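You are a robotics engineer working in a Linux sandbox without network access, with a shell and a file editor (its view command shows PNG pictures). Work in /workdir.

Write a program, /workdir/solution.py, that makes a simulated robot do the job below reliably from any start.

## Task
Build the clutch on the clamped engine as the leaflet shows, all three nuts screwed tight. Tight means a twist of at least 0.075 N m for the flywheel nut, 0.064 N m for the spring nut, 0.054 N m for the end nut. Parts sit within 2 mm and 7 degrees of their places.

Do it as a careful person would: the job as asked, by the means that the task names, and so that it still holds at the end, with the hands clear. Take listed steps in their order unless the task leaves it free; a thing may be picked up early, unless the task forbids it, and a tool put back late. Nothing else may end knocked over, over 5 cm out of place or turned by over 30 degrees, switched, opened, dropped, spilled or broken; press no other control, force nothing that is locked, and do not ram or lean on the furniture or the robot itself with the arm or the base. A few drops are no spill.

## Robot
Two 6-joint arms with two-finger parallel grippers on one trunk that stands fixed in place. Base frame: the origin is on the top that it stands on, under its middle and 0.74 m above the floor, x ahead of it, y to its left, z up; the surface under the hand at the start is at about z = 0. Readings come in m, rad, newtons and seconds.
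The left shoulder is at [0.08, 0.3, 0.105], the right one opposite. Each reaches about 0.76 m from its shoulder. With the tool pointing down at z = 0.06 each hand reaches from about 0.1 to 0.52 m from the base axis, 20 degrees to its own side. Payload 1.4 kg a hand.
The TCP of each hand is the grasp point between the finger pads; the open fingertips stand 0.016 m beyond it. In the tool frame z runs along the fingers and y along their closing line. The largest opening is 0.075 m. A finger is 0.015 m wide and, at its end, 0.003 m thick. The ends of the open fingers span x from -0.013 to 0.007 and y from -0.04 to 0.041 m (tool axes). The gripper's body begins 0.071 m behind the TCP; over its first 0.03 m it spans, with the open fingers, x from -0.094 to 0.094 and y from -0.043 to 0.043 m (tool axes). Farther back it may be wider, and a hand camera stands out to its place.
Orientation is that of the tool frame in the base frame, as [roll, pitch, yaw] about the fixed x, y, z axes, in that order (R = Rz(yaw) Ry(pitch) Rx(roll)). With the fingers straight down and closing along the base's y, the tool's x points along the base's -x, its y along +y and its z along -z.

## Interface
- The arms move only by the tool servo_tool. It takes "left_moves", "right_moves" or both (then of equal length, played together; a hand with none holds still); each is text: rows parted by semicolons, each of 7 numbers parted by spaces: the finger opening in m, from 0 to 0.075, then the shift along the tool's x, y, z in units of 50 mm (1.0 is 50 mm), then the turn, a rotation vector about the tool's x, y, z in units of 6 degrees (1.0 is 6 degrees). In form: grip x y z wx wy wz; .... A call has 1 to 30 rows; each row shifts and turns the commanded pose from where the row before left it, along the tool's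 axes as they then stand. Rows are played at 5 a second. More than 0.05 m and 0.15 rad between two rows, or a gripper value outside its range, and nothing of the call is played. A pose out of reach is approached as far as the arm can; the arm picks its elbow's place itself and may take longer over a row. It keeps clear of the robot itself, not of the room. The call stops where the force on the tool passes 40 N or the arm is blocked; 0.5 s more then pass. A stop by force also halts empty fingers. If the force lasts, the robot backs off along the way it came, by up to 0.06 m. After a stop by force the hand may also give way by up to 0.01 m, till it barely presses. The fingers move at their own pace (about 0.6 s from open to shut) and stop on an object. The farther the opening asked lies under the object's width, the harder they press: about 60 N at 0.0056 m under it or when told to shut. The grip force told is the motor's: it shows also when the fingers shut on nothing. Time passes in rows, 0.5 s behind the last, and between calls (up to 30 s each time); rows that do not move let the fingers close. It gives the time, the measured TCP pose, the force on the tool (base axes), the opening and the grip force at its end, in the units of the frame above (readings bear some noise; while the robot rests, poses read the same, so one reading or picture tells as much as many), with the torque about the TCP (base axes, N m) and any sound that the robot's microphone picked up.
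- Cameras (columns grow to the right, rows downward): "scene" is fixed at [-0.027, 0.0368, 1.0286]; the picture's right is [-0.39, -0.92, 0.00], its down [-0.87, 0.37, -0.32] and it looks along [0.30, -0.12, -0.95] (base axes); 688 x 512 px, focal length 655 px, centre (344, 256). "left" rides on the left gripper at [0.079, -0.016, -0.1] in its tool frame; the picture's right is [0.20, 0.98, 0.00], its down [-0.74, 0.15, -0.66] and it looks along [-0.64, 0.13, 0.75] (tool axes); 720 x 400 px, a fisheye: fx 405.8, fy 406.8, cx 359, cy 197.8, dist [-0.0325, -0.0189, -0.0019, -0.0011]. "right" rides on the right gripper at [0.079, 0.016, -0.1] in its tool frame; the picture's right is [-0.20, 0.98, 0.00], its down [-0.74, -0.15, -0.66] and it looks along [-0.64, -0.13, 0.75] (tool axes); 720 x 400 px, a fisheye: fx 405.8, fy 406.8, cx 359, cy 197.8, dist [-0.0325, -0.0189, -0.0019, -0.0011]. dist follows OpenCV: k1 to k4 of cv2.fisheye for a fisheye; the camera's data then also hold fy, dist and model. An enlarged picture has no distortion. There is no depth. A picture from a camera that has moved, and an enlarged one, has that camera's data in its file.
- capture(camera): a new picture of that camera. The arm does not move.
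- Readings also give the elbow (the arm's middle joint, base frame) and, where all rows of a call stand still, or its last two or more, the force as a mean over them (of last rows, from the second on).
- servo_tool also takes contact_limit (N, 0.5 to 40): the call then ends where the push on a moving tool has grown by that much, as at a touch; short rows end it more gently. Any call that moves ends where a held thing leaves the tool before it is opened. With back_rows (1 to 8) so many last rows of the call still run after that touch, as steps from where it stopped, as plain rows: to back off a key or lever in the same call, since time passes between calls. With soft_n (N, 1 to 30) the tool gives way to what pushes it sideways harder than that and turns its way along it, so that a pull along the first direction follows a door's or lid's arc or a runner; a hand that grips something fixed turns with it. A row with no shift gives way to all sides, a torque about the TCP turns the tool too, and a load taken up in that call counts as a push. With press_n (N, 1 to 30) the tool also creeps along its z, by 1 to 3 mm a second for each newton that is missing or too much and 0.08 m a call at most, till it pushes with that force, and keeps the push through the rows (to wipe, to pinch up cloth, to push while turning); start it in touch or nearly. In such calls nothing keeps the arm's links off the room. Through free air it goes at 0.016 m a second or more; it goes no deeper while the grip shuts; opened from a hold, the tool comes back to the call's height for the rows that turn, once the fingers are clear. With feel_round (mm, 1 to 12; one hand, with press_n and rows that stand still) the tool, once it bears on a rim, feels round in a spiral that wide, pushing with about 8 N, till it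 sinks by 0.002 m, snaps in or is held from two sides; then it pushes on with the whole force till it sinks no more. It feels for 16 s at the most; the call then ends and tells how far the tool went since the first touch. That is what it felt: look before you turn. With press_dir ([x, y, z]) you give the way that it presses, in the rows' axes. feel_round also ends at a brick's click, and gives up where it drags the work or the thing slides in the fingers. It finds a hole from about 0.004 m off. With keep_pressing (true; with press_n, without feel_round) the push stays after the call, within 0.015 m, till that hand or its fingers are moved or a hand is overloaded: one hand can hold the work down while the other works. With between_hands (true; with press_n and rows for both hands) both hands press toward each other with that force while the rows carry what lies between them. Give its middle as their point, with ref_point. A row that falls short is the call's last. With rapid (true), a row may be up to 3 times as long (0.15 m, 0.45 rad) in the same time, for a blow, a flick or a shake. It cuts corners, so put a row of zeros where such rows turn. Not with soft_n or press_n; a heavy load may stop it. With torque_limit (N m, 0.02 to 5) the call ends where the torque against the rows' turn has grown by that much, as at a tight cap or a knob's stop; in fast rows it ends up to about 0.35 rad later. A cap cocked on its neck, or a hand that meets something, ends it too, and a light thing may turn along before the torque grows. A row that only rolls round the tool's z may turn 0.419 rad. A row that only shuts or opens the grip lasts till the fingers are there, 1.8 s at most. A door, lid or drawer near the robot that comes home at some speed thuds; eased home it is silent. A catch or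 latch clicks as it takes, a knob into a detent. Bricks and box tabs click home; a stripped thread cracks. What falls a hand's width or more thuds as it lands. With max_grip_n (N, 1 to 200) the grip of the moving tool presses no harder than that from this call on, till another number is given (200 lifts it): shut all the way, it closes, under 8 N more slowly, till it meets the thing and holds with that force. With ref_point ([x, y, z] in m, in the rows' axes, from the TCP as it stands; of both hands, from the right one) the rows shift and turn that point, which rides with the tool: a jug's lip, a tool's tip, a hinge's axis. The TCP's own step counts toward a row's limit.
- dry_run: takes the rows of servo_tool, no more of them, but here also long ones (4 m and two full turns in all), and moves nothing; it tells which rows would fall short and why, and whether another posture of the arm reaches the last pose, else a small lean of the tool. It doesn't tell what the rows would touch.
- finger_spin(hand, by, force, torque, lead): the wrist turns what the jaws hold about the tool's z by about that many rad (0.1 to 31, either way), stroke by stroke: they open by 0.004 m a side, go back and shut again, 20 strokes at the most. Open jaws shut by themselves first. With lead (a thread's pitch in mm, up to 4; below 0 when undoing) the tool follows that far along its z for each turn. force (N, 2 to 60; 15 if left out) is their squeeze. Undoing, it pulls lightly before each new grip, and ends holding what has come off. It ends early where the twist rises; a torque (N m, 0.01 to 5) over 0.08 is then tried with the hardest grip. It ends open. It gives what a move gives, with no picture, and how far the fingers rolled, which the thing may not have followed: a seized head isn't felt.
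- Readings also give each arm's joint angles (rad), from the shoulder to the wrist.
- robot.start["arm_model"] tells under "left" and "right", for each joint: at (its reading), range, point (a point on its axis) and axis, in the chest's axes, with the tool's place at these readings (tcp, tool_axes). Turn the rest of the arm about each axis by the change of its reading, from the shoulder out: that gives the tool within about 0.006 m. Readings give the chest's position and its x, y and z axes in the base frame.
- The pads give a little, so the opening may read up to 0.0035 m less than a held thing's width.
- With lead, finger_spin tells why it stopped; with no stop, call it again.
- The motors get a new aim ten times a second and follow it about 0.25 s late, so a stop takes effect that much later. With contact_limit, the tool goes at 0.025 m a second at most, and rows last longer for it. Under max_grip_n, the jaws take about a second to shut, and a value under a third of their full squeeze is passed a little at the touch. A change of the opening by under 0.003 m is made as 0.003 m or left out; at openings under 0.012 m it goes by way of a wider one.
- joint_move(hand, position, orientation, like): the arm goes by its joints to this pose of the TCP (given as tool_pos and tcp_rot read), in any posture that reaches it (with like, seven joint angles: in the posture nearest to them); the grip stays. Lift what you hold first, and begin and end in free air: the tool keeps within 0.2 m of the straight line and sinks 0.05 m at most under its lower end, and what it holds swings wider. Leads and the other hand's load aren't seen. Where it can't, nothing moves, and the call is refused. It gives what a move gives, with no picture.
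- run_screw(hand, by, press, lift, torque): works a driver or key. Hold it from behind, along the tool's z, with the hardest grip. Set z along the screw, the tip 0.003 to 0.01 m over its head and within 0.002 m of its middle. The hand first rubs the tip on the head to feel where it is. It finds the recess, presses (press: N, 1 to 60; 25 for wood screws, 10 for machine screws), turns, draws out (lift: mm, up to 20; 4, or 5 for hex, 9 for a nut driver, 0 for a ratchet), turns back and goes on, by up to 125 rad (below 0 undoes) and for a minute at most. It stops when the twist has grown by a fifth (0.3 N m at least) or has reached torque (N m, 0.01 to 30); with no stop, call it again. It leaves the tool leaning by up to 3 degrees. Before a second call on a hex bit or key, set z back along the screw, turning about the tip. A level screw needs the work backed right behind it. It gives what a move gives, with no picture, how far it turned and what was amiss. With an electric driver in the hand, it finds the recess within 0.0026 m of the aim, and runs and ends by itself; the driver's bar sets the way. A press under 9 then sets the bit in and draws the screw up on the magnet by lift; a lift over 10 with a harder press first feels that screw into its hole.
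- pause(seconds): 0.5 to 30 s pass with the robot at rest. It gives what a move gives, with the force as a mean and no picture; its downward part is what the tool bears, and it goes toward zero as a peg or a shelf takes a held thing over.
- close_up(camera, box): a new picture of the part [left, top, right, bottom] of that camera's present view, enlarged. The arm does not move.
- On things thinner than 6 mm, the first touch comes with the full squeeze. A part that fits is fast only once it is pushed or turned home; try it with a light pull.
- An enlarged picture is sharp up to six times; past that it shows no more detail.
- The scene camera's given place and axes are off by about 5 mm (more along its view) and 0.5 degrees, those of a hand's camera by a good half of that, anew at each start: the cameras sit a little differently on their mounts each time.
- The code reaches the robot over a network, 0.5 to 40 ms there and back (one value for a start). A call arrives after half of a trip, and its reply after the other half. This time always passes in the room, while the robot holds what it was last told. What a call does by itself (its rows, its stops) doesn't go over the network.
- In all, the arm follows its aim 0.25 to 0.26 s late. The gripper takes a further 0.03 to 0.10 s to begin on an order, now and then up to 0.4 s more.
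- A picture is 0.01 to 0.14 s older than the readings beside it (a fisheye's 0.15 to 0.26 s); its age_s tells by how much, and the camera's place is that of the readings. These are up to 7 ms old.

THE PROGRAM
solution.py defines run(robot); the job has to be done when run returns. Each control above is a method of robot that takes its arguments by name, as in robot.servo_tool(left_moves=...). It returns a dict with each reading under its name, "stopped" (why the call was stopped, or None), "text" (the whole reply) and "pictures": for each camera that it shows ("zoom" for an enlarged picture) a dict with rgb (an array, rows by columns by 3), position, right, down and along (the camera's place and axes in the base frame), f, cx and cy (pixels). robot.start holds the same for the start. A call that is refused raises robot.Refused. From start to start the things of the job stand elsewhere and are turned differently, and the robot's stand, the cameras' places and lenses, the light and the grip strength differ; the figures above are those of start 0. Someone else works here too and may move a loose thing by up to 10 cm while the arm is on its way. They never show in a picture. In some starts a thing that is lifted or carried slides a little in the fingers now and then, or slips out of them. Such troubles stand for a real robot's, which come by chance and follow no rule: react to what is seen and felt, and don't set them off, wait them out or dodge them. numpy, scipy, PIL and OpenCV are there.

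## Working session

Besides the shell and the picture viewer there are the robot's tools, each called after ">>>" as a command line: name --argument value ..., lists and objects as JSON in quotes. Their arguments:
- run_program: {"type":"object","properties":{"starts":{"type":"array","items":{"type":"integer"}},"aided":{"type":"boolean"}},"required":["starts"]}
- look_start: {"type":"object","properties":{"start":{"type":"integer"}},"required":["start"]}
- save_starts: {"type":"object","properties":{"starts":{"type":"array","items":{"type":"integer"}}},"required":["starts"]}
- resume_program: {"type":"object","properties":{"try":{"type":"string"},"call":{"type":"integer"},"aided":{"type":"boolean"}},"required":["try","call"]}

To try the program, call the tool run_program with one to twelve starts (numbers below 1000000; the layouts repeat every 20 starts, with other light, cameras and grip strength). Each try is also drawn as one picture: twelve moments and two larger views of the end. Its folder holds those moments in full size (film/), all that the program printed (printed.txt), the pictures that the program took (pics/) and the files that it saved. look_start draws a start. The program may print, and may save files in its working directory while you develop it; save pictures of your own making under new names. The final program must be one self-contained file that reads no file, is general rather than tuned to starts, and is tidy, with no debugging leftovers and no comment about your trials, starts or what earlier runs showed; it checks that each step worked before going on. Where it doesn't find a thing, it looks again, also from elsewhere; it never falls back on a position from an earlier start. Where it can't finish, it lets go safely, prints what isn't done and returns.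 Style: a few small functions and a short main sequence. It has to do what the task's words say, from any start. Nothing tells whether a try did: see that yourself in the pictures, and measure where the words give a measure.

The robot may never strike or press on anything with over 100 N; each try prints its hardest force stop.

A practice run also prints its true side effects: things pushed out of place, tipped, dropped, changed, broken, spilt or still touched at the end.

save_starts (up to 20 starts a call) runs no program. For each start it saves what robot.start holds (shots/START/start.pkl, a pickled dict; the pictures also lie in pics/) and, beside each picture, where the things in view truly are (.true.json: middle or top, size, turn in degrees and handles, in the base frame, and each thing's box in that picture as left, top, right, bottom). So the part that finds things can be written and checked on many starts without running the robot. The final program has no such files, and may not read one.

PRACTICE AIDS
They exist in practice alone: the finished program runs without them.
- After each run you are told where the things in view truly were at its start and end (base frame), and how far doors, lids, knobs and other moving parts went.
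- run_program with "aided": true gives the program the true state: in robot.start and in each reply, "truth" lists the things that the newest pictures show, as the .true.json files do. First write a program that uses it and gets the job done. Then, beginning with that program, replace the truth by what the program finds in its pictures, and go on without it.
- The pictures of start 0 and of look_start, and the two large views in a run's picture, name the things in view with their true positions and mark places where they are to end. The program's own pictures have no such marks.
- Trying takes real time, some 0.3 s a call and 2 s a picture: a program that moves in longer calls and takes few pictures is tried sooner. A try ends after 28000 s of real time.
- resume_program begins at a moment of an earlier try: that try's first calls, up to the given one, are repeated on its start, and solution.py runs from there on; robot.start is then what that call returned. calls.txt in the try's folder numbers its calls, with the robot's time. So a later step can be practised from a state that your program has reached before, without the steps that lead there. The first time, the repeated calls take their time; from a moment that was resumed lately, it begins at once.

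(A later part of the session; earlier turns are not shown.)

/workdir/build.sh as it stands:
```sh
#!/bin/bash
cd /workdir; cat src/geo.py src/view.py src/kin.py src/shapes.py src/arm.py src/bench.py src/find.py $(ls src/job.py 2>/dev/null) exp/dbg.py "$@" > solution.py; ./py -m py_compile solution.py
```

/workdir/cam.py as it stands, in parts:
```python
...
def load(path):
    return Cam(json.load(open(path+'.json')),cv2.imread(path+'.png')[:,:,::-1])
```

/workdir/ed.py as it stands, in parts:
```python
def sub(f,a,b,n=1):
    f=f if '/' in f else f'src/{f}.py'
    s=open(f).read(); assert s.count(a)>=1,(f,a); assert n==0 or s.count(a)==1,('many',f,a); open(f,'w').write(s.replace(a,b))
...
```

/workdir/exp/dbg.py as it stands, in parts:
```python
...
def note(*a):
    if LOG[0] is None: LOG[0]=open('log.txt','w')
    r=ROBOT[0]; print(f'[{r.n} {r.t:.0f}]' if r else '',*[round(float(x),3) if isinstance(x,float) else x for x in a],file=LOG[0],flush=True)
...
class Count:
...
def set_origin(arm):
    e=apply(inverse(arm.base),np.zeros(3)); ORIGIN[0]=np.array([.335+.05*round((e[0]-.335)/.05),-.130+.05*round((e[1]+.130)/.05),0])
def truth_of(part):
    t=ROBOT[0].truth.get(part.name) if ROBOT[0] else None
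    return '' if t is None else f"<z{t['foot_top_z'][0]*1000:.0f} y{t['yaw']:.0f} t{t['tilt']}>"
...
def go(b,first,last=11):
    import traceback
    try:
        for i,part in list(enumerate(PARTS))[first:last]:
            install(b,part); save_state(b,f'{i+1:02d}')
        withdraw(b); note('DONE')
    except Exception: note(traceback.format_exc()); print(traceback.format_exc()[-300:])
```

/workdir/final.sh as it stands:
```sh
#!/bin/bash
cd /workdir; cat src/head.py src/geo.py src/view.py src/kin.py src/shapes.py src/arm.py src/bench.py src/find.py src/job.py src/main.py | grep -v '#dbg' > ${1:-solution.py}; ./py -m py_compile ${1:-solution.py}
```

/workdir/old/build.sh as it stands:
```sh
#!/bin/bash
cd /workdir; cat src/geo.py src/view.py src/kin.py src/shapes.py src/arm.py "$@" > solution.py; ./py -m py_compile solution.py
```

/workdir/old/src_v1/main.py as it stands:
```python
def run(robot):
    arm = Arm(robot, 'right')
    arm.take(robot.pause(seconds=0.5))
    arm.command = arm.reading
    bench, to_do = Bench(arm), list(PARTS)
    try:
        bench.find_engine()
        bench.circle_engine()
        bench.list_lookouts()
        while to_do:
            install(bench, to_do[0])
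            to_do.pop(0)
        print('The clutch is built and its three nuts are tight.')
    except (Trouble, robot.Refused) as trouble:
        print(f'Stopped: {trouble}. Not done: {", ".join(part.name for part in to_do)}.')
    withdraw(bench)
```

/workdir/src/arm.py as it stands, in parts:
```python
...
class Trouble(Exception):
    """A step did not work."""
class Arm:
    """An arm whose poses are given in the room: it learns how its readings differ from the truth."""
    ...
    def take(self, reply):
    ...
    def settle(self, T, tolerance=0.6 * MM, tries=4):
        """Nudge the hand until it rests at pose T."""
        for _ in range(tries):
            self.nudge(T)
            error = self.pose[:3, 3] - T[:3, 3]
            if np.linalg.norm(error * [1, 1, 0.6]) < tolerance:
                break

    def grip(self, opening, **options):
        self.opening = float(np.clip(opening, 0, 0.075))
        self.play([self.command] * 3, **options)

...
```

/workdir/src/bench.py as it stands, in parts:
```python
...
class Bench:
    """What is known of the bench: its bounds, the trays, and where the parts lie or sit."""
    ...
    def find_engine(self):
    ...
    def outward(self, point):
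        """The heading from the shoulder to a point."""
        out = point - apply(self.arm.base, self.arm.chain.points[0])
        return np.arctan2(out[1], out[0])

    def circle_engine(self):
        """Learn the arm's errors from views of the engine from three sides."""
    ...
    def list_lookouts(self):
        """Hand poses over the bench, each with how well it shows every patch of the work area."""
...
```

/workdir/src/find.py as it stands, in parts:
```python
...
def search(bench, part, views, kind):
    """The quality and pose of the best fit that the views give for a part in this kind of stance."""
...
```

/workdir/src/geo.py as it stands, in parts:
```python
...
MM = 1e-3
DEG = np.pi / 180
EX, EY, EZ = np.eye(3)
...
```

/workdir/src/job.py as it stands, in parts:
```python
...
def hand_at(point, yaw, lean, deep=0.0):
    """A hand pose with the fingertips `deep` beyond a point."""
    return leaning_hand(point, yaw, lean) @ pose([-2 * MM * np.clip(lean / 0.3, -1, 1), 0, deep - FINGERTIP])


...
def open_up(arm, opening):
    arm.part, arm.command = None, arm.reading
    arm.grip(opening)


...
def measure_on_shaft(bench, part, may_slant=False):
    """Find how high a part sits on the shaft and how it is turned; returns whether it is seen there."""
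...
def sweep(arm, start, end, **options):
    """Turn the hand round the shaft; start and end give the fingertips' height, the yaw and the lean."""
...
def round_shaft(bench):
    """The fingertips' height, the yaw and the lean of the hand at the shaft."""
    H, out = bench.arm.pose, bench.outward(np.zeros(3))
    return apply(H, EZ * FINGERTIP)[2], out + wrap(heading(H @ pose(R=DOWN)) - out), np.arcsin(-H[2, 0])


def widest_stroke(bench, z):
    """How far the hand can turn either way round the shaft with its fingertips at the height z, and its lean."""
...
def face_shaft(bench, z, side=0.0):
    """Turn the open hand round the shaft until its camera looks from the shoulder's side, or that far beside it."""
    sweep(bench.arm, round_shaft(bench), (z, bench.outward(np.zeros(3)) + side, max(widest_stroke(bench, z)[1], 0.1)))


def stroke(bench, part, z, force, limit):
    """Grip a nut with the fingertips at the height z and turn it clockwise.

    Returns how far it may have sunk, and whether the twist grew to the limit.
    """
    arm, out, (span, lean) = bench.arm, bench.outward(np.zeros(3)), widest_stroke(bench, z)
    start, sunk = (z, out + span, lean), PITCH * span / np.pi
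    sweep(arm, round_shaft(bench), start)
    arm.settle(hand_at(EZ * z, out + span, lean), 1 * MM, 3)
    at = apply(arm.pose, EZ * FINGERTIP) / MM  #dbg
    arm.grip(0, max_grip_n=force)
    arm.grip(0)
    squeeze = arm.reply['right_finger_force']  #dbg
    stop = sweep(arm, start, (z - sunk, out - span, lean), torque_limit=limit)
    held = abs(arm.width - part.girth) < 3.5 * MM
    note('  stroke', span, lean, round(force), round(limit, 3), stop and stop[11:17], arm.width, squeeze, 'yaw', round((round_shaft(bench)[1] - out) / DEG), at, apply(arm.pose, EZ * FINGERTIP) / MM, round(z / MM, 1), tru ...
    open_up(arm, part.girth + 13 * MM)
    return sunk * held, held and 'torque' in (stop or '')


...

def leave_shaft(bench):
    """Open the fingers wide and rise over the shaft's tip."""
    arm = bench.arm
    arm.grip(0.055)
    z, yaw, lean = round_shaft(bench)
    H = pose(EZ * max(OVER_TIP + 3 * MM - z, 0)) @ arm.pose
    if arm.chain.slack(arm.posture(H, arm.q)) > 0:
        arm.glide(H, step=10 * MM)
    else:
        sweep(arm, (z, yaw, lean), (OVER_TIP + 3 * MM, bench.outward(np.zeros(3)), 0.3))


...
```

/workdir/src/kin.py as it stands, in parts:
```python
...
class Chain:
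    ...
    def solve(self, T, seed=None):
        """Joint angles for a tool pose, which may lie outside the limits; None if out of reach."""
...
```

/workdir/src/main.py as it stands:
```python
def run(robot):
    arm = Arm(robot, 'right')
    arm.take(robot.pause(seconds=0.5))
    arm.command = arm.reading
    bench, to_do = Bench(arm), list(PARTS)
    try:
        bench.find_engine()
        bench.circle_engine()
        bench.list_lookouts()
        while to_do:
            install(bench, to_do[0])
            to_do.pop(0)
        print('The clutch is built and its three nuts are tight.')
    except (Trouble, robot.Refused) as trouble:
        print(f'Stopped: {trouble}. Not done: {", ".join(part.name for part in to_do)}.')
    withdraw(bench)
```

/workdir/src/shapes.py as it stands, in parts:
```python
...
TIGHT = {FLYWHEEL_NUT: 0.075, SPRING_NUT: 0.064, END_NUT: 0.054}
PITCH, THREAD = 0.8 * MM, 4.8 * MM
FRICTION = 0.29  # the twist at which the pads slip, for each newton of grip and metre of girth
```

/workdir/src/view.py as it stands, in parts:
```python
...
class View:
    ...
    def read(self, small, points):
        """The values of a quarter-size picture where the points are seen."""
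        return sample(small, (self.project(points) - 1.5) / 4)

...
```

```bash
cd /workdir; cat ed.py; sed -n 511p src/job.py; cat > /tmp/e.py <<'E'
import re
p='/workdir/src/job.py'; s=open(p).read()
a=s.index('def stroke('); b=s.index('def leave_shaft(')
new='''def stroke(bench, part, z, force, most=np.pi, **options):
    """Grip a nut whose foot is at the height z and turn it clockwise, from at `most` that far round the shaft.

    Returns how far it may have sunk in a whole stroke, and whether the twist stopped the stroke.
    """
    arm, out, z = bench.arm, bench.outward(np.zeros(3)), z + part.tips + 1 * MM
    span, lean = np.minimum(widest_stroke(bench, z), most)
    start, sunk = (z, out + span, lean), PITCH * span / np.pi
    sweep(arm, round_shaft(bench), start)
    arm.settle(hand_at(EZ * z, out + span, lean), 1 * MM, 3)
    arm.grip(0, max_grip_n=force)
    arm.grip(0)
    squeeze = arm.reply['right_finger_force']  #dbg
    stop = sweep(arm, start, (z - sunk, out - span, lean), **options) or ''
    held = abs(arm.width - part.girth) < 3.5 * MM
    told = (span, lean, round(force), options.get('torque_limit', 0), stop[11:17] or None, arm.width, squeeze, 'yaw', round((round_shaft(bench)[1] - out) / DEG), 'lag', round((arm.chain.solve(arm.command, arm.q) - arm.q)[5] / DEG, 2), 'tz', arm.reply['right_torque'][2], 'CRACK' * ('crack' in arm.reply['text']))  #dbg
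    open_up(arm, part.girth + 13 * MM)
    note('  stroke', *told, round(z / MM, 1), truth_of(part))  #dbg
    return sunk * (held and not stop), held and 'torque' in stop


def tighten(bench, part):
    """Screw a nut down, stroke by stroke, until the twist has twice grown well over what is asked.

    At such a stop the hand springs back and takes the nut along, so a last, short stroke runs on till the pads slip.
    """
    z, limit, stops, idle = bench.built[part][2, 3], 1.5 * TIGHT[part], 0, 0
    while stops < 2 and idle < 10:
        force = 1.5 * limit / (FRICTION * part.girth) * min(1.15 ** idle, 1.6)
        sunk, stopped = stroke(bench, part, z, force, torque_limit=limit)
        z, stops = max(z - sunk, part.seat), (stops + 1) * stopped
        idle += (z == part.seat or not sunk) and not stopped
    tight = stops == 2 and stroke(bench, part, z, 1.35 * force, 0.4)[0] > 0
    if TEST: TEST(bench, part, z)  #dbg
    face_shaft(bench, z + part.tips + 1 * MM)
    if not (measure_on_shaft(bench, part) and tight and bench.built[part][2, 3] < part.seat + 2.2 * MM):
        raise Trouble(f'the {part.name} is not tight yet')


'''
open(p,'w').write(s[:a]+new+s[b:])
E
./py /tmp/e.py; cat > exp/j3.py <<'E'
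def TEST(b,part,z):
    note('TEST'); stroke(b,part,z,200,0.4)
def run(robot):
    robot=Count(robot); arm=Arm(robot,'right'); arm.take(robot.pause(seconds=0.5)); arm.command=arm.reading
    b=Bench(arm); b.find_engine(); b.circle_engine(); set_origin(arm); b.list_lookouts()
    go(b,0)
E
./build.sh exp/j3.py; grep -n "stroke(" src/*.py | cut -c1-140
```

```text
def sub(f,a,b,n=1):
    f=f if '/' in f else f'src/{f}.py'
    s=open(f).read(); assert s.count(a)>=1,(f,a); assert n==0 or s.count(a)==1,('many',f,a); open(f,'w').write(s.replace(a,b))
def between(f,a,b,new):
    f=f if '/' in f else f'src/{f}.py'
    s=open(f).read(); i=s.index(a); j=s.index(b,i) if b else len(s); open(f,'w').write(s[:i]+new+s[j:])
    note('  stroke', span, lean, round(force), round(limit, 3), stop and stop[11:17], arm.width, squeeze, 'yaw', round((round_shaft(bench)[1] - out) / DEG), at, apply(arm.pose, EZ * FINGERTIP) / MM, round(z / MM, 1), truth_of(part))  #dbg
src/job.py:482:def widest_stroke(bench, z):
src/job.py:493:    sweep(bench.arm, round_shaft(bench), (z, bench.outward(np.zeros(3)) + side, max(widest_stroke(bench, z)[1], 0.1)))
src/job.py:496:def stroke(bench, part, z, force, most=np.pi, **options):
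src/job.py:502:    span, lean = np.minimum(widest_stroke(bench, z), most)
src/job.py:525:        sunk, stopped = stroke(bench, part, z, force, torque_limit=limit)
src/job.py:528:    tight = stops == 2 and stroke(bench, part, z, 1.35 * force, 0.4)[0] > 0
```

>>> run_program --starts '[601,622,644,665,688,709,731]' --aided true

```text
start 601: the program ran to its end; ended at 1650 s after 870 calls; force stops 0; side effects: none; picture: runs/056_start601/film.png
truly, at the start (base frame, m): brass collet middle [0.224, 0.1, 0.021], turned -72.0 degrees; blue flywheel middle [0.421, -0.187, 0.008], turned 177.0 degrees; pressure plate middle [0.217, 0.048, 0.019], turned 3.0 degrees; yellow clutch shoe middle [0.224, -0.244, 0.02], turned 4.0 degrees; clutch spring middle [0.245, -0.079, 0.005], turned -83.0 degrees; two-speed clutch bell middle [0.192, -0.09, 0.021], turned -62.0 degrees; large pinion middle [0.31, -0.295, 0.021], turned 104.0 degrees; small pinion middle [0.316, 0.036, 0.021], turned 153.0 degrees; flywheel nut middle [0.292, -0.389, 0.007], turned -163.0 degrees; spring nut middle [0.267, -0.269, 0.021], turned -121.0 degrees; end nut middle [0.273, 0.094, 0.022], turned -97.0 degrees; thin spring collar middle [0.379, 0.288, 0.013], turned -90.0 degrees; thick spring collar middle [0.427, 0.288, 0.016], turned -90.0 degrees; short coil spring middle [0.379, 0.238, 0.032], turned 120.0 degrees; long coil spring middle [0.427, 0.238, 0.034], turned -20.0 degrees; spring cup middle [0.379, 0.338, 0.015], turned -90.0 degrees
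truly, at the end (base frame, m): blue flywheel middle [0.336, -0.13, 0.094], turned -104.0 degrees; two-speed clutch bell middle [0.335, -0.13, 0.117], turned -88.0 degrees; large pinion middle [0.335, -0.13, 0.127], turned 152.0 degrees; small pinion middle [0.335, -0.13, 0.134], turned 152.0 degrees; end nut middle [0.335, -0.13, 0.144], turned -126.0 degrees; thin spring collar middle [0.379, 0.288, 0.013], turned -90.0 degrees; thick spring collar middle [0.427, 0.288, 0.016], turned -90.0 degrees; short coil spring middle [0.379, 0.238, 0.032], turned 120.0 degrees; long coil spring middle [0.427, 0.238, 0.034], turned -20.0 degrees; spring cup middle [0.379, 0.338, 0.015], turned -90.0 degrees; spring cup middle [0.427, 0.338, 0.015], turned -90.0 degrees; spring board middle [0.355, 0.288, 0.011], turned -90.0 degrees; thin spring collar middle [0.331, 0.288, 0.013], turned -90.0 degrees; short coil spring middle [0.331, 0.238, 0.032], turned 50.0 degrees; spring cup middle [0.331, 0.338, 0.015], turned -90.0 degrees; thick spring collar middle [0.283, 0.288, 0.016], turned -90.0 degrees

start 622: the program ran to its end; ended at 1646 s after 902 calls; force stops 0; side effects: none; picture: runs/056_start622/film.png
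truly, at the start (base frame, m): brass collet middle [0.172, -0.039, 0.021], turned -38.0 degrees; blue flywheel middle [0.356, -0.201, 0.013], turned 156.0 degrees; pressure plate middle [0.196, -0.086, 0.019], turned 37.0 degrees; yellow clutch shoe middle [0.331, -0.347, 0.02], turned 60.0 degrees; clutch spring middle [0.286, -0.227, 0.005], turned 69.0 degrees; two-speed clutch bell middle [0.303, 0.13, 0.021], turned -145.0 degrees; large pinion middle [0.422, -0.305, 0.021], turned 160.0 degrees; small pinion middle [0.285, -0.041, 0.021], turned -173.0 degrees; flywheel nut middle [0.367, -0.086, 0.015], turned 80.0 degrees; spring nut middle [0.376, -0.326, 0.021], turned -65.0 degrees; end nut middle [0.217, -0.017, 0.022], turned -63.0 degrees; short coil spring middle [0.379, 0.238, 0.032], turned 120.0 degrees; thin spring collar middle [0.379, 0.288, 0.013], turned -90.0 degrees; long coil spring middle [0.427, 0.238, 0.034], turned -20.0 degrees; thick spring collar middle [0.427, 0.288, 0.016], turned -90.0 degrees; spring cup middle [0.379, 0.338, 0.015], turned -90.0 degrees
truly, at the end (base frame, m): blue flywheel middle [0.335, -0.13, 0.094], turned 166.0 degrees; two-speed clutch bell middle [0.335, -0.13, 0.117], turned -178.0 degrees; large pinion middle [0.336, -0.129, 0.127], turned -178.0 degrees; small pinion middle [0.335, -0.129, 0.134], turned -178.0 degrees; end nut middle [0.335, -0.13, 0.144], turned -91.0 degrees; short coil spring middle [0.379, 0.238, 0.032], turned 120.0 degrees; long coil spring middle [0.427, 0.238, 0.034], turned -20.0 degrees; thin spring collar middle [0.379, 0.288, 0.013], turned -90.0 degrees; thick spring collar middle [0.427, 0.288, 0.016], turned -90.0 degrees; spring cup middle [0.379, 0.338, 0.015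], turned -90.0 degrees; spring cup middle [0.427, 0.338, 0.015], turned -90.0 degrees; spring board middle [0.355, 0.288, 0.011], turned -90.0 degrees; short coil spring middle [0.331, 0.238, 0.032], turned 50.0 degrees; thin spring collar middle [0.331, 0.288, 0.013], turned -90.0 degrees; spring cup middle [0.331, 0.338, 0.015], turned -90.0 degrees; long coil spring middle [0.283, 0.238, 0.034], turned -90.0 degrees

start 644: the program ran to its end; ended at 1709 s after 953 calls; force stops 0; side effects: none; picture: runs/056_start644/film.png
truly, at the start (base frame, m): brass collet middle [0.298, 0.079, 0.021], turned -49.0 degrees; blue flywheel middle [0.283, -0.412, 0.008], turned -111.0 degrees; pressure plate middle [0.312, 0.029, 0.019], turned 26.0 degrees; yellow clutch shoe middle [0.192, -0.249, 0.02], turned 17.0 degrees; clutch spring middle [0.431, -0.072, 0.005], turned -37.0 degrees; two-speed clutch bell middle [0.145, 0.039, 0.021], turned -153.0 degrees; large pinion middle [0.287, -0.279, 0.021], turned 117.0 degrees; small pinion middle [0.408, 0.056, 0.021], turned 176.0 degrees; flywheel nut middle [0.439, -0.35, 0.007], turned -109.0 degrees; spring nut middle [0.239, -0.264, 0.021], turned -108.0 degrees; end nut middle [0.346, 0.092, 0.022], turned -74.0 degrees; short coil spring middle [0.379, 0.238, 0.032], turned 120.0 degrees; thin spring collar middle [0.379, 0.288, 0.013], turned -90.0 degrees; long coil spring middle [0.427, 0.238, 0.034], turned -20.0 degrees; thick spring collar middle [0.427, 0.288, 0.016], turned -90.0 degrees; spring cup middle [0.379, 0.338, 0.015], turned -90.0 degrees
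truly, at the end (base frame, m): brass collet middle [0.335, -0.13, 0.088], turned -73.0 degrees; blue flywheel middle [0.335, -0.13, 0.094], turned -47.0 degrees; pressure plate middle [0.335, -0.13, 0.095], turned -48.0 degrees; clutch spring middle [0.336, -0.13, 0.107], turned -20.0 degrees; two-speed clutch bell middle [0.335, -0.13, 0.117], turned 166.0 degrees; large pinion middle [0.335, -0.13, 0.127], turned 166.0 degrees; small pinion middle [0.335, -0.13, 0.134], turned 167.0 degrees; end nut middle [0.335, -0.13, 0.144], turned -90.0 degrees; short coil spring middle [0.379, 0.238, 0.032], turned 120.0 degrees; thin spring collar middle [0.379, 0.288, 0.013], turned -90.0 degrees; long coil spring middle [0.427, 0.238, 0.034], turned -20.0 degrees; thick spring collar middle [0.427, 0.288, 0.016], turned -90.0 degrees; spring cup middle [0.379, 0.338, 0.015], turned -90.0 degrees; spring cup middle [0.427, 0.338, 0.015], turned -90.0 degrees; spring board middle [0.355, 0.288, 0.011], turned -90.0 degrees; short coil spring middle [0.331, 0.238, 0.032], turned 50.0 degrees

start 665: the program ran to its end; ended at 1710 s after 975 calls; force stops 0; side effects: none; picture: runs/056_start665/film.png
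truly, at the start (base frame, m): brass collet middle [0.202, 0.141, 0.021], turned -67.0 degrees; blue flywheel middle [0.239, -0.338, 0.008], turned 26.0 degrees; pressure plate middle [0.2, 0.089, 0.019], turned 8.0 degrees; yellow clutch shoe middle [0.219, -0.224, 0.02], turned 43.0 degrees; clutch spring middle [0.289, 0.165, 0.014], turned 3.0 degrees; two-speed clutch bell middle [0.141, -0.055, 0.021], turned 146.0 degrees; large pinion middle [0.318, -0.211, 0.021], turned 143.0 degrees; small pinion middle [0.3, 0.085, 0.021], turned 158.0 degrees; flywheel nut middle [0.221, -0.039, 0.007], turned -4.0 degrees; spring nut middle [0.268, -0.217, 0.021], turned -82.0 degrees; end nut middle [0.252, 0.139, 0.022], turned -92.0 degrees; long coil spring middle [0.377, 0.288, 0.034], turned -20.0 degrees; short coil spring middle [0.329, 0.288, 0.032], turned 120.0 degrees; thick spring collar middle [0.377, 0.338, 0.016], turned -90.0 degrees; thin spring collar middle [0.329, 0.338, 0.013], turned -90.0 degrees; spring cup middle [0.377, 0.388, 0.015], turned -90.0 degrees
truly, at the end (base frame, m): blue flywheel middle [0.285, -0.08, 0.094], turned 116.0 degrees; clutch spring middle [0.285, -0.08, 0.107], turned -27.0 degrees; two-speed clutch bell middle [0.285, -0.08, 0.117], turned 119.0 degrees; large pinion middle [0.285, -0.08, 0.127], turned 179.0 degrees; small pinion middle [0.285, -0.08, 0.134], turned 119.0 degrees; end nut middle [0.285, -0.08, 0.144], turned -106.0 degrees; long coil spring middle [0.377, 0.288, 0.034], turned -20.0 degrees; short coil spring middle [0.329, 0.288, 0.032], turned 120.0 degrees; thick spring collar middle [0.377, 0.338, 0.016], turned -90.0 degrees; thin spring collar middle [0.329, 0.338, 0.013], turned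 -90.0 degrees; spring cup middle [0.377, 0.388, 0.015], turned -90.0 degrees; short coil spring middle [0.281, 0.288, 0.032], turned 50.0 degrees; spring board middle [0.305, 0.338, 0.011], turned -90.0 degrees; spring cup middle [0.329, 0.388, 0.015], turned -90.0 degrees; thin spring collar middle [0.281, 0.338, 0.013], turned -90.0 degrees; spring cup middle [0.281, 0.388, 0.015], turned -90.0 degrees
Trying again: the fingers do not get round the blue flywheel.

start 688: the program ran to its end; ended at 1611 s after 871 calls; force stops 0; side effects: none; picture: runs/056_start688/film.png
truly, at the start (base frame, m): brass collet middle [0.322, 0.139, 0.021], turned -50.0 degrees; blue flywheel middle [0.413, -0.002, 0.008], turned 58.0 degrees; pressure plate middle [0.335, 0.089, 0.019], turned 25.0 degrees; yellow clutch shoe middle [0.207, -0.265, 0.02], turned 49.0 degrees; clutch spring middle [0.449, -0.064, 0.005], turned -55.0 degrees; two-speed clutch bell middle [0.335, -0.006, 0.025], turned 51.0 degrees; large pinion middle [0.304, -0.24, 0.021], turned 149.0 degrees; small pinion middle [0.432, 0.114, 0.021], turned 175.0 degrees; flywheel nut middle [0.291, -0.173, 0.007], turned -161.0 degrees; spring nut middle [0.255, -0.252, 0.021], turned -76.0 degrees; end nut middle [0.37, 0.152, 0.022], turned -75.0 degrees; short coil spring middle [0.379, 0.288, 0.032], turned 120.0 degrees; long coil spring middle [0.427, 0.288, 0.034], turned -20.0 degrees; short coil spring middle [0.331, 0.288, 0.032], turned 50.0 degrees; thin spring collar middle [0.379, 0.338, 0.013], turned -90.0 degrees; thick spring collar middle [0.427, 0.338, 0.016], turned -90.0 degrees
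truly, at the end (base frame, m): brass collet middle [0.335, -0.08, 0.088], turned -76.0 degrees; blue flywheel middle [0.335, -0.08, 0.094], turned 67.0 degrees; pressure plate middle [0.335, -0.08, 0.095], turned 68.0 degrees; clutch spring middle [0.334, -0.08, 0.107], turned -77.0 degrees; two-speed clutch bell middle [0.335, -0.08, 0.117], turned 38.0 degrees; large pinion middle [0.336, -0.08, 0.127], turned 158.0 degrees; small pinion middle [0.335, -0.08, 0.134], turned 157.0 degrees; end nut middle [0.335, -0.08, 0.144], turned -100.0 degrees; short coil spring middle [0.379, 0.288, 0.032], turned 120.0 degrees; long coil spring middle [0.427, 0.288, 0.034], turned -20.0 degrees; short coil spring middle [0.331, 0.288, 0.032], turned 50.0 degrees; thin spring collar middle [0.379, 0.338, 0.013], turned -90.0 degrees; thick spring collar middle [0.427, 0.338, 0.016], turned -90.0 degrees; spring board middle [0.355, 0.338, 0.011], turned -90.0 degrees; thin spring collar middle [0.331, 0.338, 0.013], turned -90.0 degrees; spring cup middle [0.379, 0.388, 0.015], turned -90.0 degrees

start 709: the program ran to its end; ended at 1642 s after 866 calls; force stops 0; side effects: none; picture: runs/056_start709/film.png
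truly, at the start (base frame, m): brass collet middle [0.355, -0.058, 0.021], turned -80.0 degrees; blue flywheel middle [0.249, -0.248, 0.008], turned 54.0 degrees; pressure plate middle [0.341, -0.108, 0.019], turned -5.0 degrees; yellow clutch shoe middle [0.281, -0.384, 0.02], turned 33.0 degrees; clutch spring middle [0.438, -0.312, 0.005], turned -148.0 degrees; two-speed clutch bell middle [0.259, -0.135, 0.021], turned -118.0 degrees; large pinion middle [0.381, -0.388, 0.021], turned 133.0 degrees; small pinion middle [0.438, -0.134, 0.021], turned 145.0 degrees; flywheel nut middle [0.363, -0.204, 0.015], turned -152.0 degrees; spring nut middle [0.331, -0.386, 0.021], turned -92.0 degrees; end nut middle [0.403, -0.071, 0.022], turned -105.0 degrees; spring cup middle [0.379, 0.238, 0.015], turned -90.0 degrees; spring cup middle [0.427, 0.238, 0.015], turned -90.0 degrees; spring cup middle [0.331, 0.238, 0.015], turned -90.0 degrees; thick spring collar middle [0.427, 0.188, 0.016], turned -90.0 degrees; thin spring collar middle [0.379, 0.188, 0.013], turned -90.0 degrees
truly, at the end (base frame, m): blue flywheel middle [0.335, -0.23, 0.094], turned 67.0 degrees; two-speed clutch bell middle [0.335, -0.23, 0.117], turned -151.0 degrees; large pinion middle [0.335, -0.23, 0.127], turned 149.0 degrees; small pinion middle [0.335, -0.23, 0.134], turned 149.0 degrees; end nut middle [0.335, -0.23, 0.144], turned -121.0 degrees; spring cup middle [0.379, 0.238, 0.015], turned -90.0 degrees; spring cup middle [0.427, 0.238, 0.015], turned -90.0 degrees; spring cup middle [0.331, 0.238, 0.015], turned -90.0 degrees; thick spring collar middle [0.427, 0.188, 0.016], turned -90.0 degrees; thin spring collar middle [0.379, 0.188, 0.013], turned -90.0 degrees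; spring board middle [0.355, 0.188, 0.011], turned -90.0 degrees; spring cup middle [0.283, 0.238, 0.015], turned -90.0 degrees; thin spring collar middle [0.331, 0.188, 0.013], turned -90.0 degrees; long coil spring middle [0.427, 0.138, 0.034], turned -20.0 degrees; short coil spring middle [0.379, 0.138, 0.032], turned 120.0 degrees; thick spring collar middle [0.283, 0.188, 0.016], turned -90.0 degrees

start 731: the program ran to its end; ended at 1666 s after 935 calls; force stops 0; side effects: none; picture: runs/056_start731/film.png
truly, at the start (base frame, m): brass collet middle [0.275, 0.102, 0.021], turned -48.0 degrees; blue flywheel middle [0.232, -0.407, 0.008], turned 102.0 degrees; pressure plate middle [0.29, 0.052, 0.019], turned 27.0 degrees; yellow clutch shoe middle [0.206, -0.277, 0.02], turned 9.0 degrees; clutch spring middle [0.467, -0.042, 0.005], turned -141.0 degrees; two-speed clutch bell middle [0.411, -0.24, 0.021], turned 53.0 degrees; large pinion middle [0.296, -0.321, 0.021], turned 109.0 degrees; small pinion middle [0.386, 0.082, 0.021], turned 177.0 degrees; flywheel nut middle [0.487, -0.242, 0.007], turned -21.0 degrees; spring nut middle [0.251, -0.299, 0.021], turned -116.0 degrees; end nut middle [0.323, 0.117, 0.022], turned -73.0 degrees; short coil spring middle [0.379, 0.238, 0.032], turned 120.0 degrees; long coil spring middle [0.427, 0.238, 0.034], turned -20.0 degrees; thin spring collar middle [0.379, 0.288, 0.013], turned -90.0 degrees; thick spring collar middle [0.427, 0.288, 0.016], turned -90.0 degrees; spring cup middle [0.379, 0.338, 0.015], turned -90.0 degrees
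truly, at the end (base frame, m): brass collet middle [0.335, -0.13, 0.088], turned -75.0 degrees; blue flywheel middle [0.335, -0.13, 0.094], turned -132.0 degrees; pressure plate middle [0.335, -0.13, 0.095], turned 49.0 degrees; clutch spring middle [0.335, -0.13, 0.107], turned -139.0 degrees; two-speed clutch bell middle [0.335, -0.13, 0.117], turned 78.0 degrees; large pinion middle [0.336, -0.13, 0.127], turned 138.0 degrees; small pinion middle [0.336, -0.13, 0.134], turned 138.0 degrees; end nut middle [0.335, -0.13, 0.144], turned -100.0 degrees; short coil spring middle [0.379, 0.238, 0.032], turned 120.0 degrees; long coil spring middle [0.427, 0.238, 0.034], turned -20.0 degrees; thick spring collar middle [0.427, 0.288, 0.016], turned -90.0 degrees; thin spring collar middle [0.379, 0.288, 0.013], turned -90.0 degrees; spring cup middle [0.379, 0.338, 0.015], turned -90.0 degrees; spring cup middle [0.427, 0.338, 0.015], turned -90.0 degrees; spring board middle [0.355, 0.288, 0.011], turned -90.0 degrees; short coil spring middle [0.331, 0.238, 0.032], turned 50.0 degrees
```

```bash
cd /workdir; ./final.sh; cat > /tmp/a.py <<'E'
import glob,re,sys
for f in sorted(glob.glob(f'runs/{sys.argv[1]}_*/log.txt')):
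    L=[l for l in open(f) if ('  stroke' in l) or 'TEST' in l]
    out=[]
    for i,l in enumerate(L):
        if 'TEST' in l:
            g=[]
            for m in L[i-3:i]+[L[i+1]]:
                g.append(re.search(r'<z\d+ y(-?\d+)',m)[1]+('*' if 'row' in m else ''))
            m=L[i-1]; w=m.split('stroke')[1].split()
            out.append(' '.join(g)+f" (F{w[2]} lag{re.search(r'lag (\S+)',m)[1]} tz{re.search(r'tz (\S+)',m)[1]})")
    print(f[9:17],' | '.join(out),'CRACK' in open(f).read())
E
./py /tmp/a.py 056; cat > /tmp/b.py <<'E'
import glob,pickle,sys
sys.path.insert(0,'/workdir')
for d in sorted(glob.glob(f'runs/{sys.argv[1]}_*')):
    tr=pickle.load(open(d+'/state_11.pkl','rb'))[7]
    print(d[9:],' '.join(f"{n[:11]}:z{tr[n]['foot_top_z'][0]*1000:.0f},t{tr[n]['tilt']},y{tr[n]['yaw']:.0f}" for n in ('brass collet','flywheel nut','pressure plate','yellow clutch shoe','clutch spring','spring nut')))
E
./py /tmp/b.py 056
```

```text
start601 -134* -134* -134 -134 (F65 lag1.66 tz0.24) | -89* -89* -89 -89 (F34 lag1.74 tz0.28) | -126* -126* -126 -126 (F39 lag1.37 tz0.2) False
start622 -103* -99* -103 -103 (F65 lag1.75 tz0.27) | -32* -28* -33 -33 (F34 lag1.61 tz0.25) | -90* -90* -91 -91 (F39 lag1.39 tz0.26) False
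start644 -135* -135* -135 -135 (F65 lag1.74 tz0.26) | -61* -61* -61 -61 (F34 lag1.84 tz0.24) | -90* -90* -90 -90 (F39 lag1.16 tz0.23) False
start665 -28* -30* -30 -30 (F65 lag1.55 tz0.28) | -67* -67* -67 -67 (F34 lag1.53 tz0.21) | -106* -106* -106 -106 (F39 lag0.95 tz0.16) False
start688 -41* -41* -41 -41 (F65 lag1.34 tz0.18) | -52* -52* -52 -52 (F34 lag1.35 tz0.18) | -100* -99* -100 -100 (F39 lag1.06 tz0.14) False
start709 -105* -105* -105 -105 (F65 lag1.93 tz0.26) | -63* -63* -63 -63 (F34 lag1.74 tz0.21) | -121* -118* -121 -121 (F39 lag1.22 tz0.22) False
start731 -177* -174* -177 -177 (F65 lag2.07 tz0.28) | -75* -73* -75 -75 (F34 lag1.4 tz0.22) | -94* -97* -100 -100 (F39 lag1.39 tz0.23) False
start601 brass colle:z84,t0,y-116 flywheel nu:z94,t0,y-134 pressure pl:z94,t0,y-104 yellow clut:z97,t0,y76 clutch spri:z102,t0,y-97 spring nut:z113,t0,y-89
start622 brass colle:z84,t0,y-83 flywheel nu:z94,t0,y-103 pressure pl:z94,t0,y-14 yellow clut:z97,t0,y165 clutch spri:z102,t0,y86 spring nut:z113,t0,y-33
start644 brass colle:z84,t0,y-73 flywheel nu:z94,t0,y-135 pressure pl:z94,t0,y-48 yellow clut:z97,t0,y-48 clutch spri:z102,t0,y-20 spring nut:z113,t0,y-61
start665 brass colle:z84,t0,y-99 flywheel nu:z94,t0,y-30 pressure pl:z94,t0,y-65 yellow clut:z97,t0,y115 clutch spri:z102,t0,y-27 spring nut:z113,t0,y-67
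start688 brass colle:z84,t0,y-76 flywheel nu:z94,t0,y-41 pressure pl:z94,t0,y68 yellow clut:z97,t0,y66 clutch spri:z102,t0,y-77 spring nut:z113,t0,y-52
start709 brass colle:z84,t0,y-108 flywheel nu:z94,t0,y-105 pressure pl:z94,t0,y-113 yellow clut:z97,t0,y66 clutch spri:z102,t0,y-134 spring nut:z113,t0,y-63
start731 brass colle:z84,t0,y-75 flywheel nu:z94,t0,y-177 pressure pl:z94,t0,y49 yellow clut:z97,t0,y48 clutch spri:z102,t0,y-139 spring nut:z113,t0,y-75
```

```bash
cd /workdir; cat > /tmp/e.py <<'E'
import sys; sys.path.insert(0,'/workdir')
from ed import *
sub('job','''turn it clockwise, from at `most` that far round the shaft.''','''turn it clockwise, through twice the angle `most` at most.''')
sub('job','''    span, lean = np.minimum(widest_stroke(bench, z), most)
''','''    span, lean = widest_stroke(bench, z)
    span = min(span, most)
''')
sub('job','''    At such a stop the hand springs back and takes the nut along, so a last, short stroke runs on till the pads slip.''','''    At such a stop the hand springs back with the nut, so a last, short stroke runs on until the pads slip.''')
E
./py /tmp/e.py; ./final.sh; diff old/final_v1.py solution.py; awk 'length>120' solution.py | wc -l; grep -nE "dbg|note\(|truth|open\(|pickle|TEST" solution.py; cp solution.py old/final_v2.py; md5sum solution.py
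```

```text
1893,1894c1893,1894
< def stroke(bench, part, z, force, limit):
<     """Grip a nut with the fingertips at the height z and turn it clockwise.
---
> def stroke(bench, part, z, force, most=np.pi, **options):
>     """Grip a nut whose foot is at the height z and turn it clockwise, through twice the angle `most` at most.
1896c1896
<     Returns how far it may have sunk, and whether the twist grew to the limit.
---
>     Returns how far it may have sunk in a whole stroke, and whether the twist stopped the stroke.
1898c1898,1900
<     arm, out, (span, lean) = bench.arm, bench.outward(np.zeros(3)), widest_stroke(bench, z)
---
>     arm, out, z = bench.arm, bench.outward(np.zeros(3)), z + part.tips + 1 * MM
>     span, lean = widest_stroke(bench, z)
>     span = min(span, most)
1904c1906
<     stop = sweep(arm, start, (z - sunk, out - span, lean), torque_limit=limit)
---
>     stop = sweep(arm, start, (z - sunk, out - span, lean), **options) or ''
1907c1909
<     return sunk * held, held and 'torque' in (stop or '')
---
>     return sunk * (held and not stop), held and 'torque' in stop
1911c1913,1916
<     """Screw a nut down, stroke by stroke, until the twist has twice grown well over what is asked."""
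---
>     """Screw a nut down, stroke by stroke, until the twist has twice grown well over what is asked.
> 
>     At such a stop the hand springs back with the nut, so a last, short stroke runs on until the pads slip.
>     """
1915c1920
<         sunk, stopped = stroke(bench, part, z + part.tips + 1 * MM, force, limit)
---
>         sunk, stopped = stroke(bench, part, z, force, torque_limit=limit)
1917a1923
>     tight = stops == 2 and stroke(bench, part, z, 1.35 * force, 0.4)[0] > 0
1919c1925
<     if not measure_on_shaft(bench, part) or bench.built[part][2, 3] > part.seat + 2.2 * MM or stops < 2:
---
>     if not (measure_on_shaft(bench, part) and tight and bench.built[part][2, 3] < part.seat + 2.2 * MM):
0
735:    """An arm whose poses are given in the room: it learns how its readings differ from the truth."""
ea75b18dfd3993158ae273e27028c513  solution.py
```

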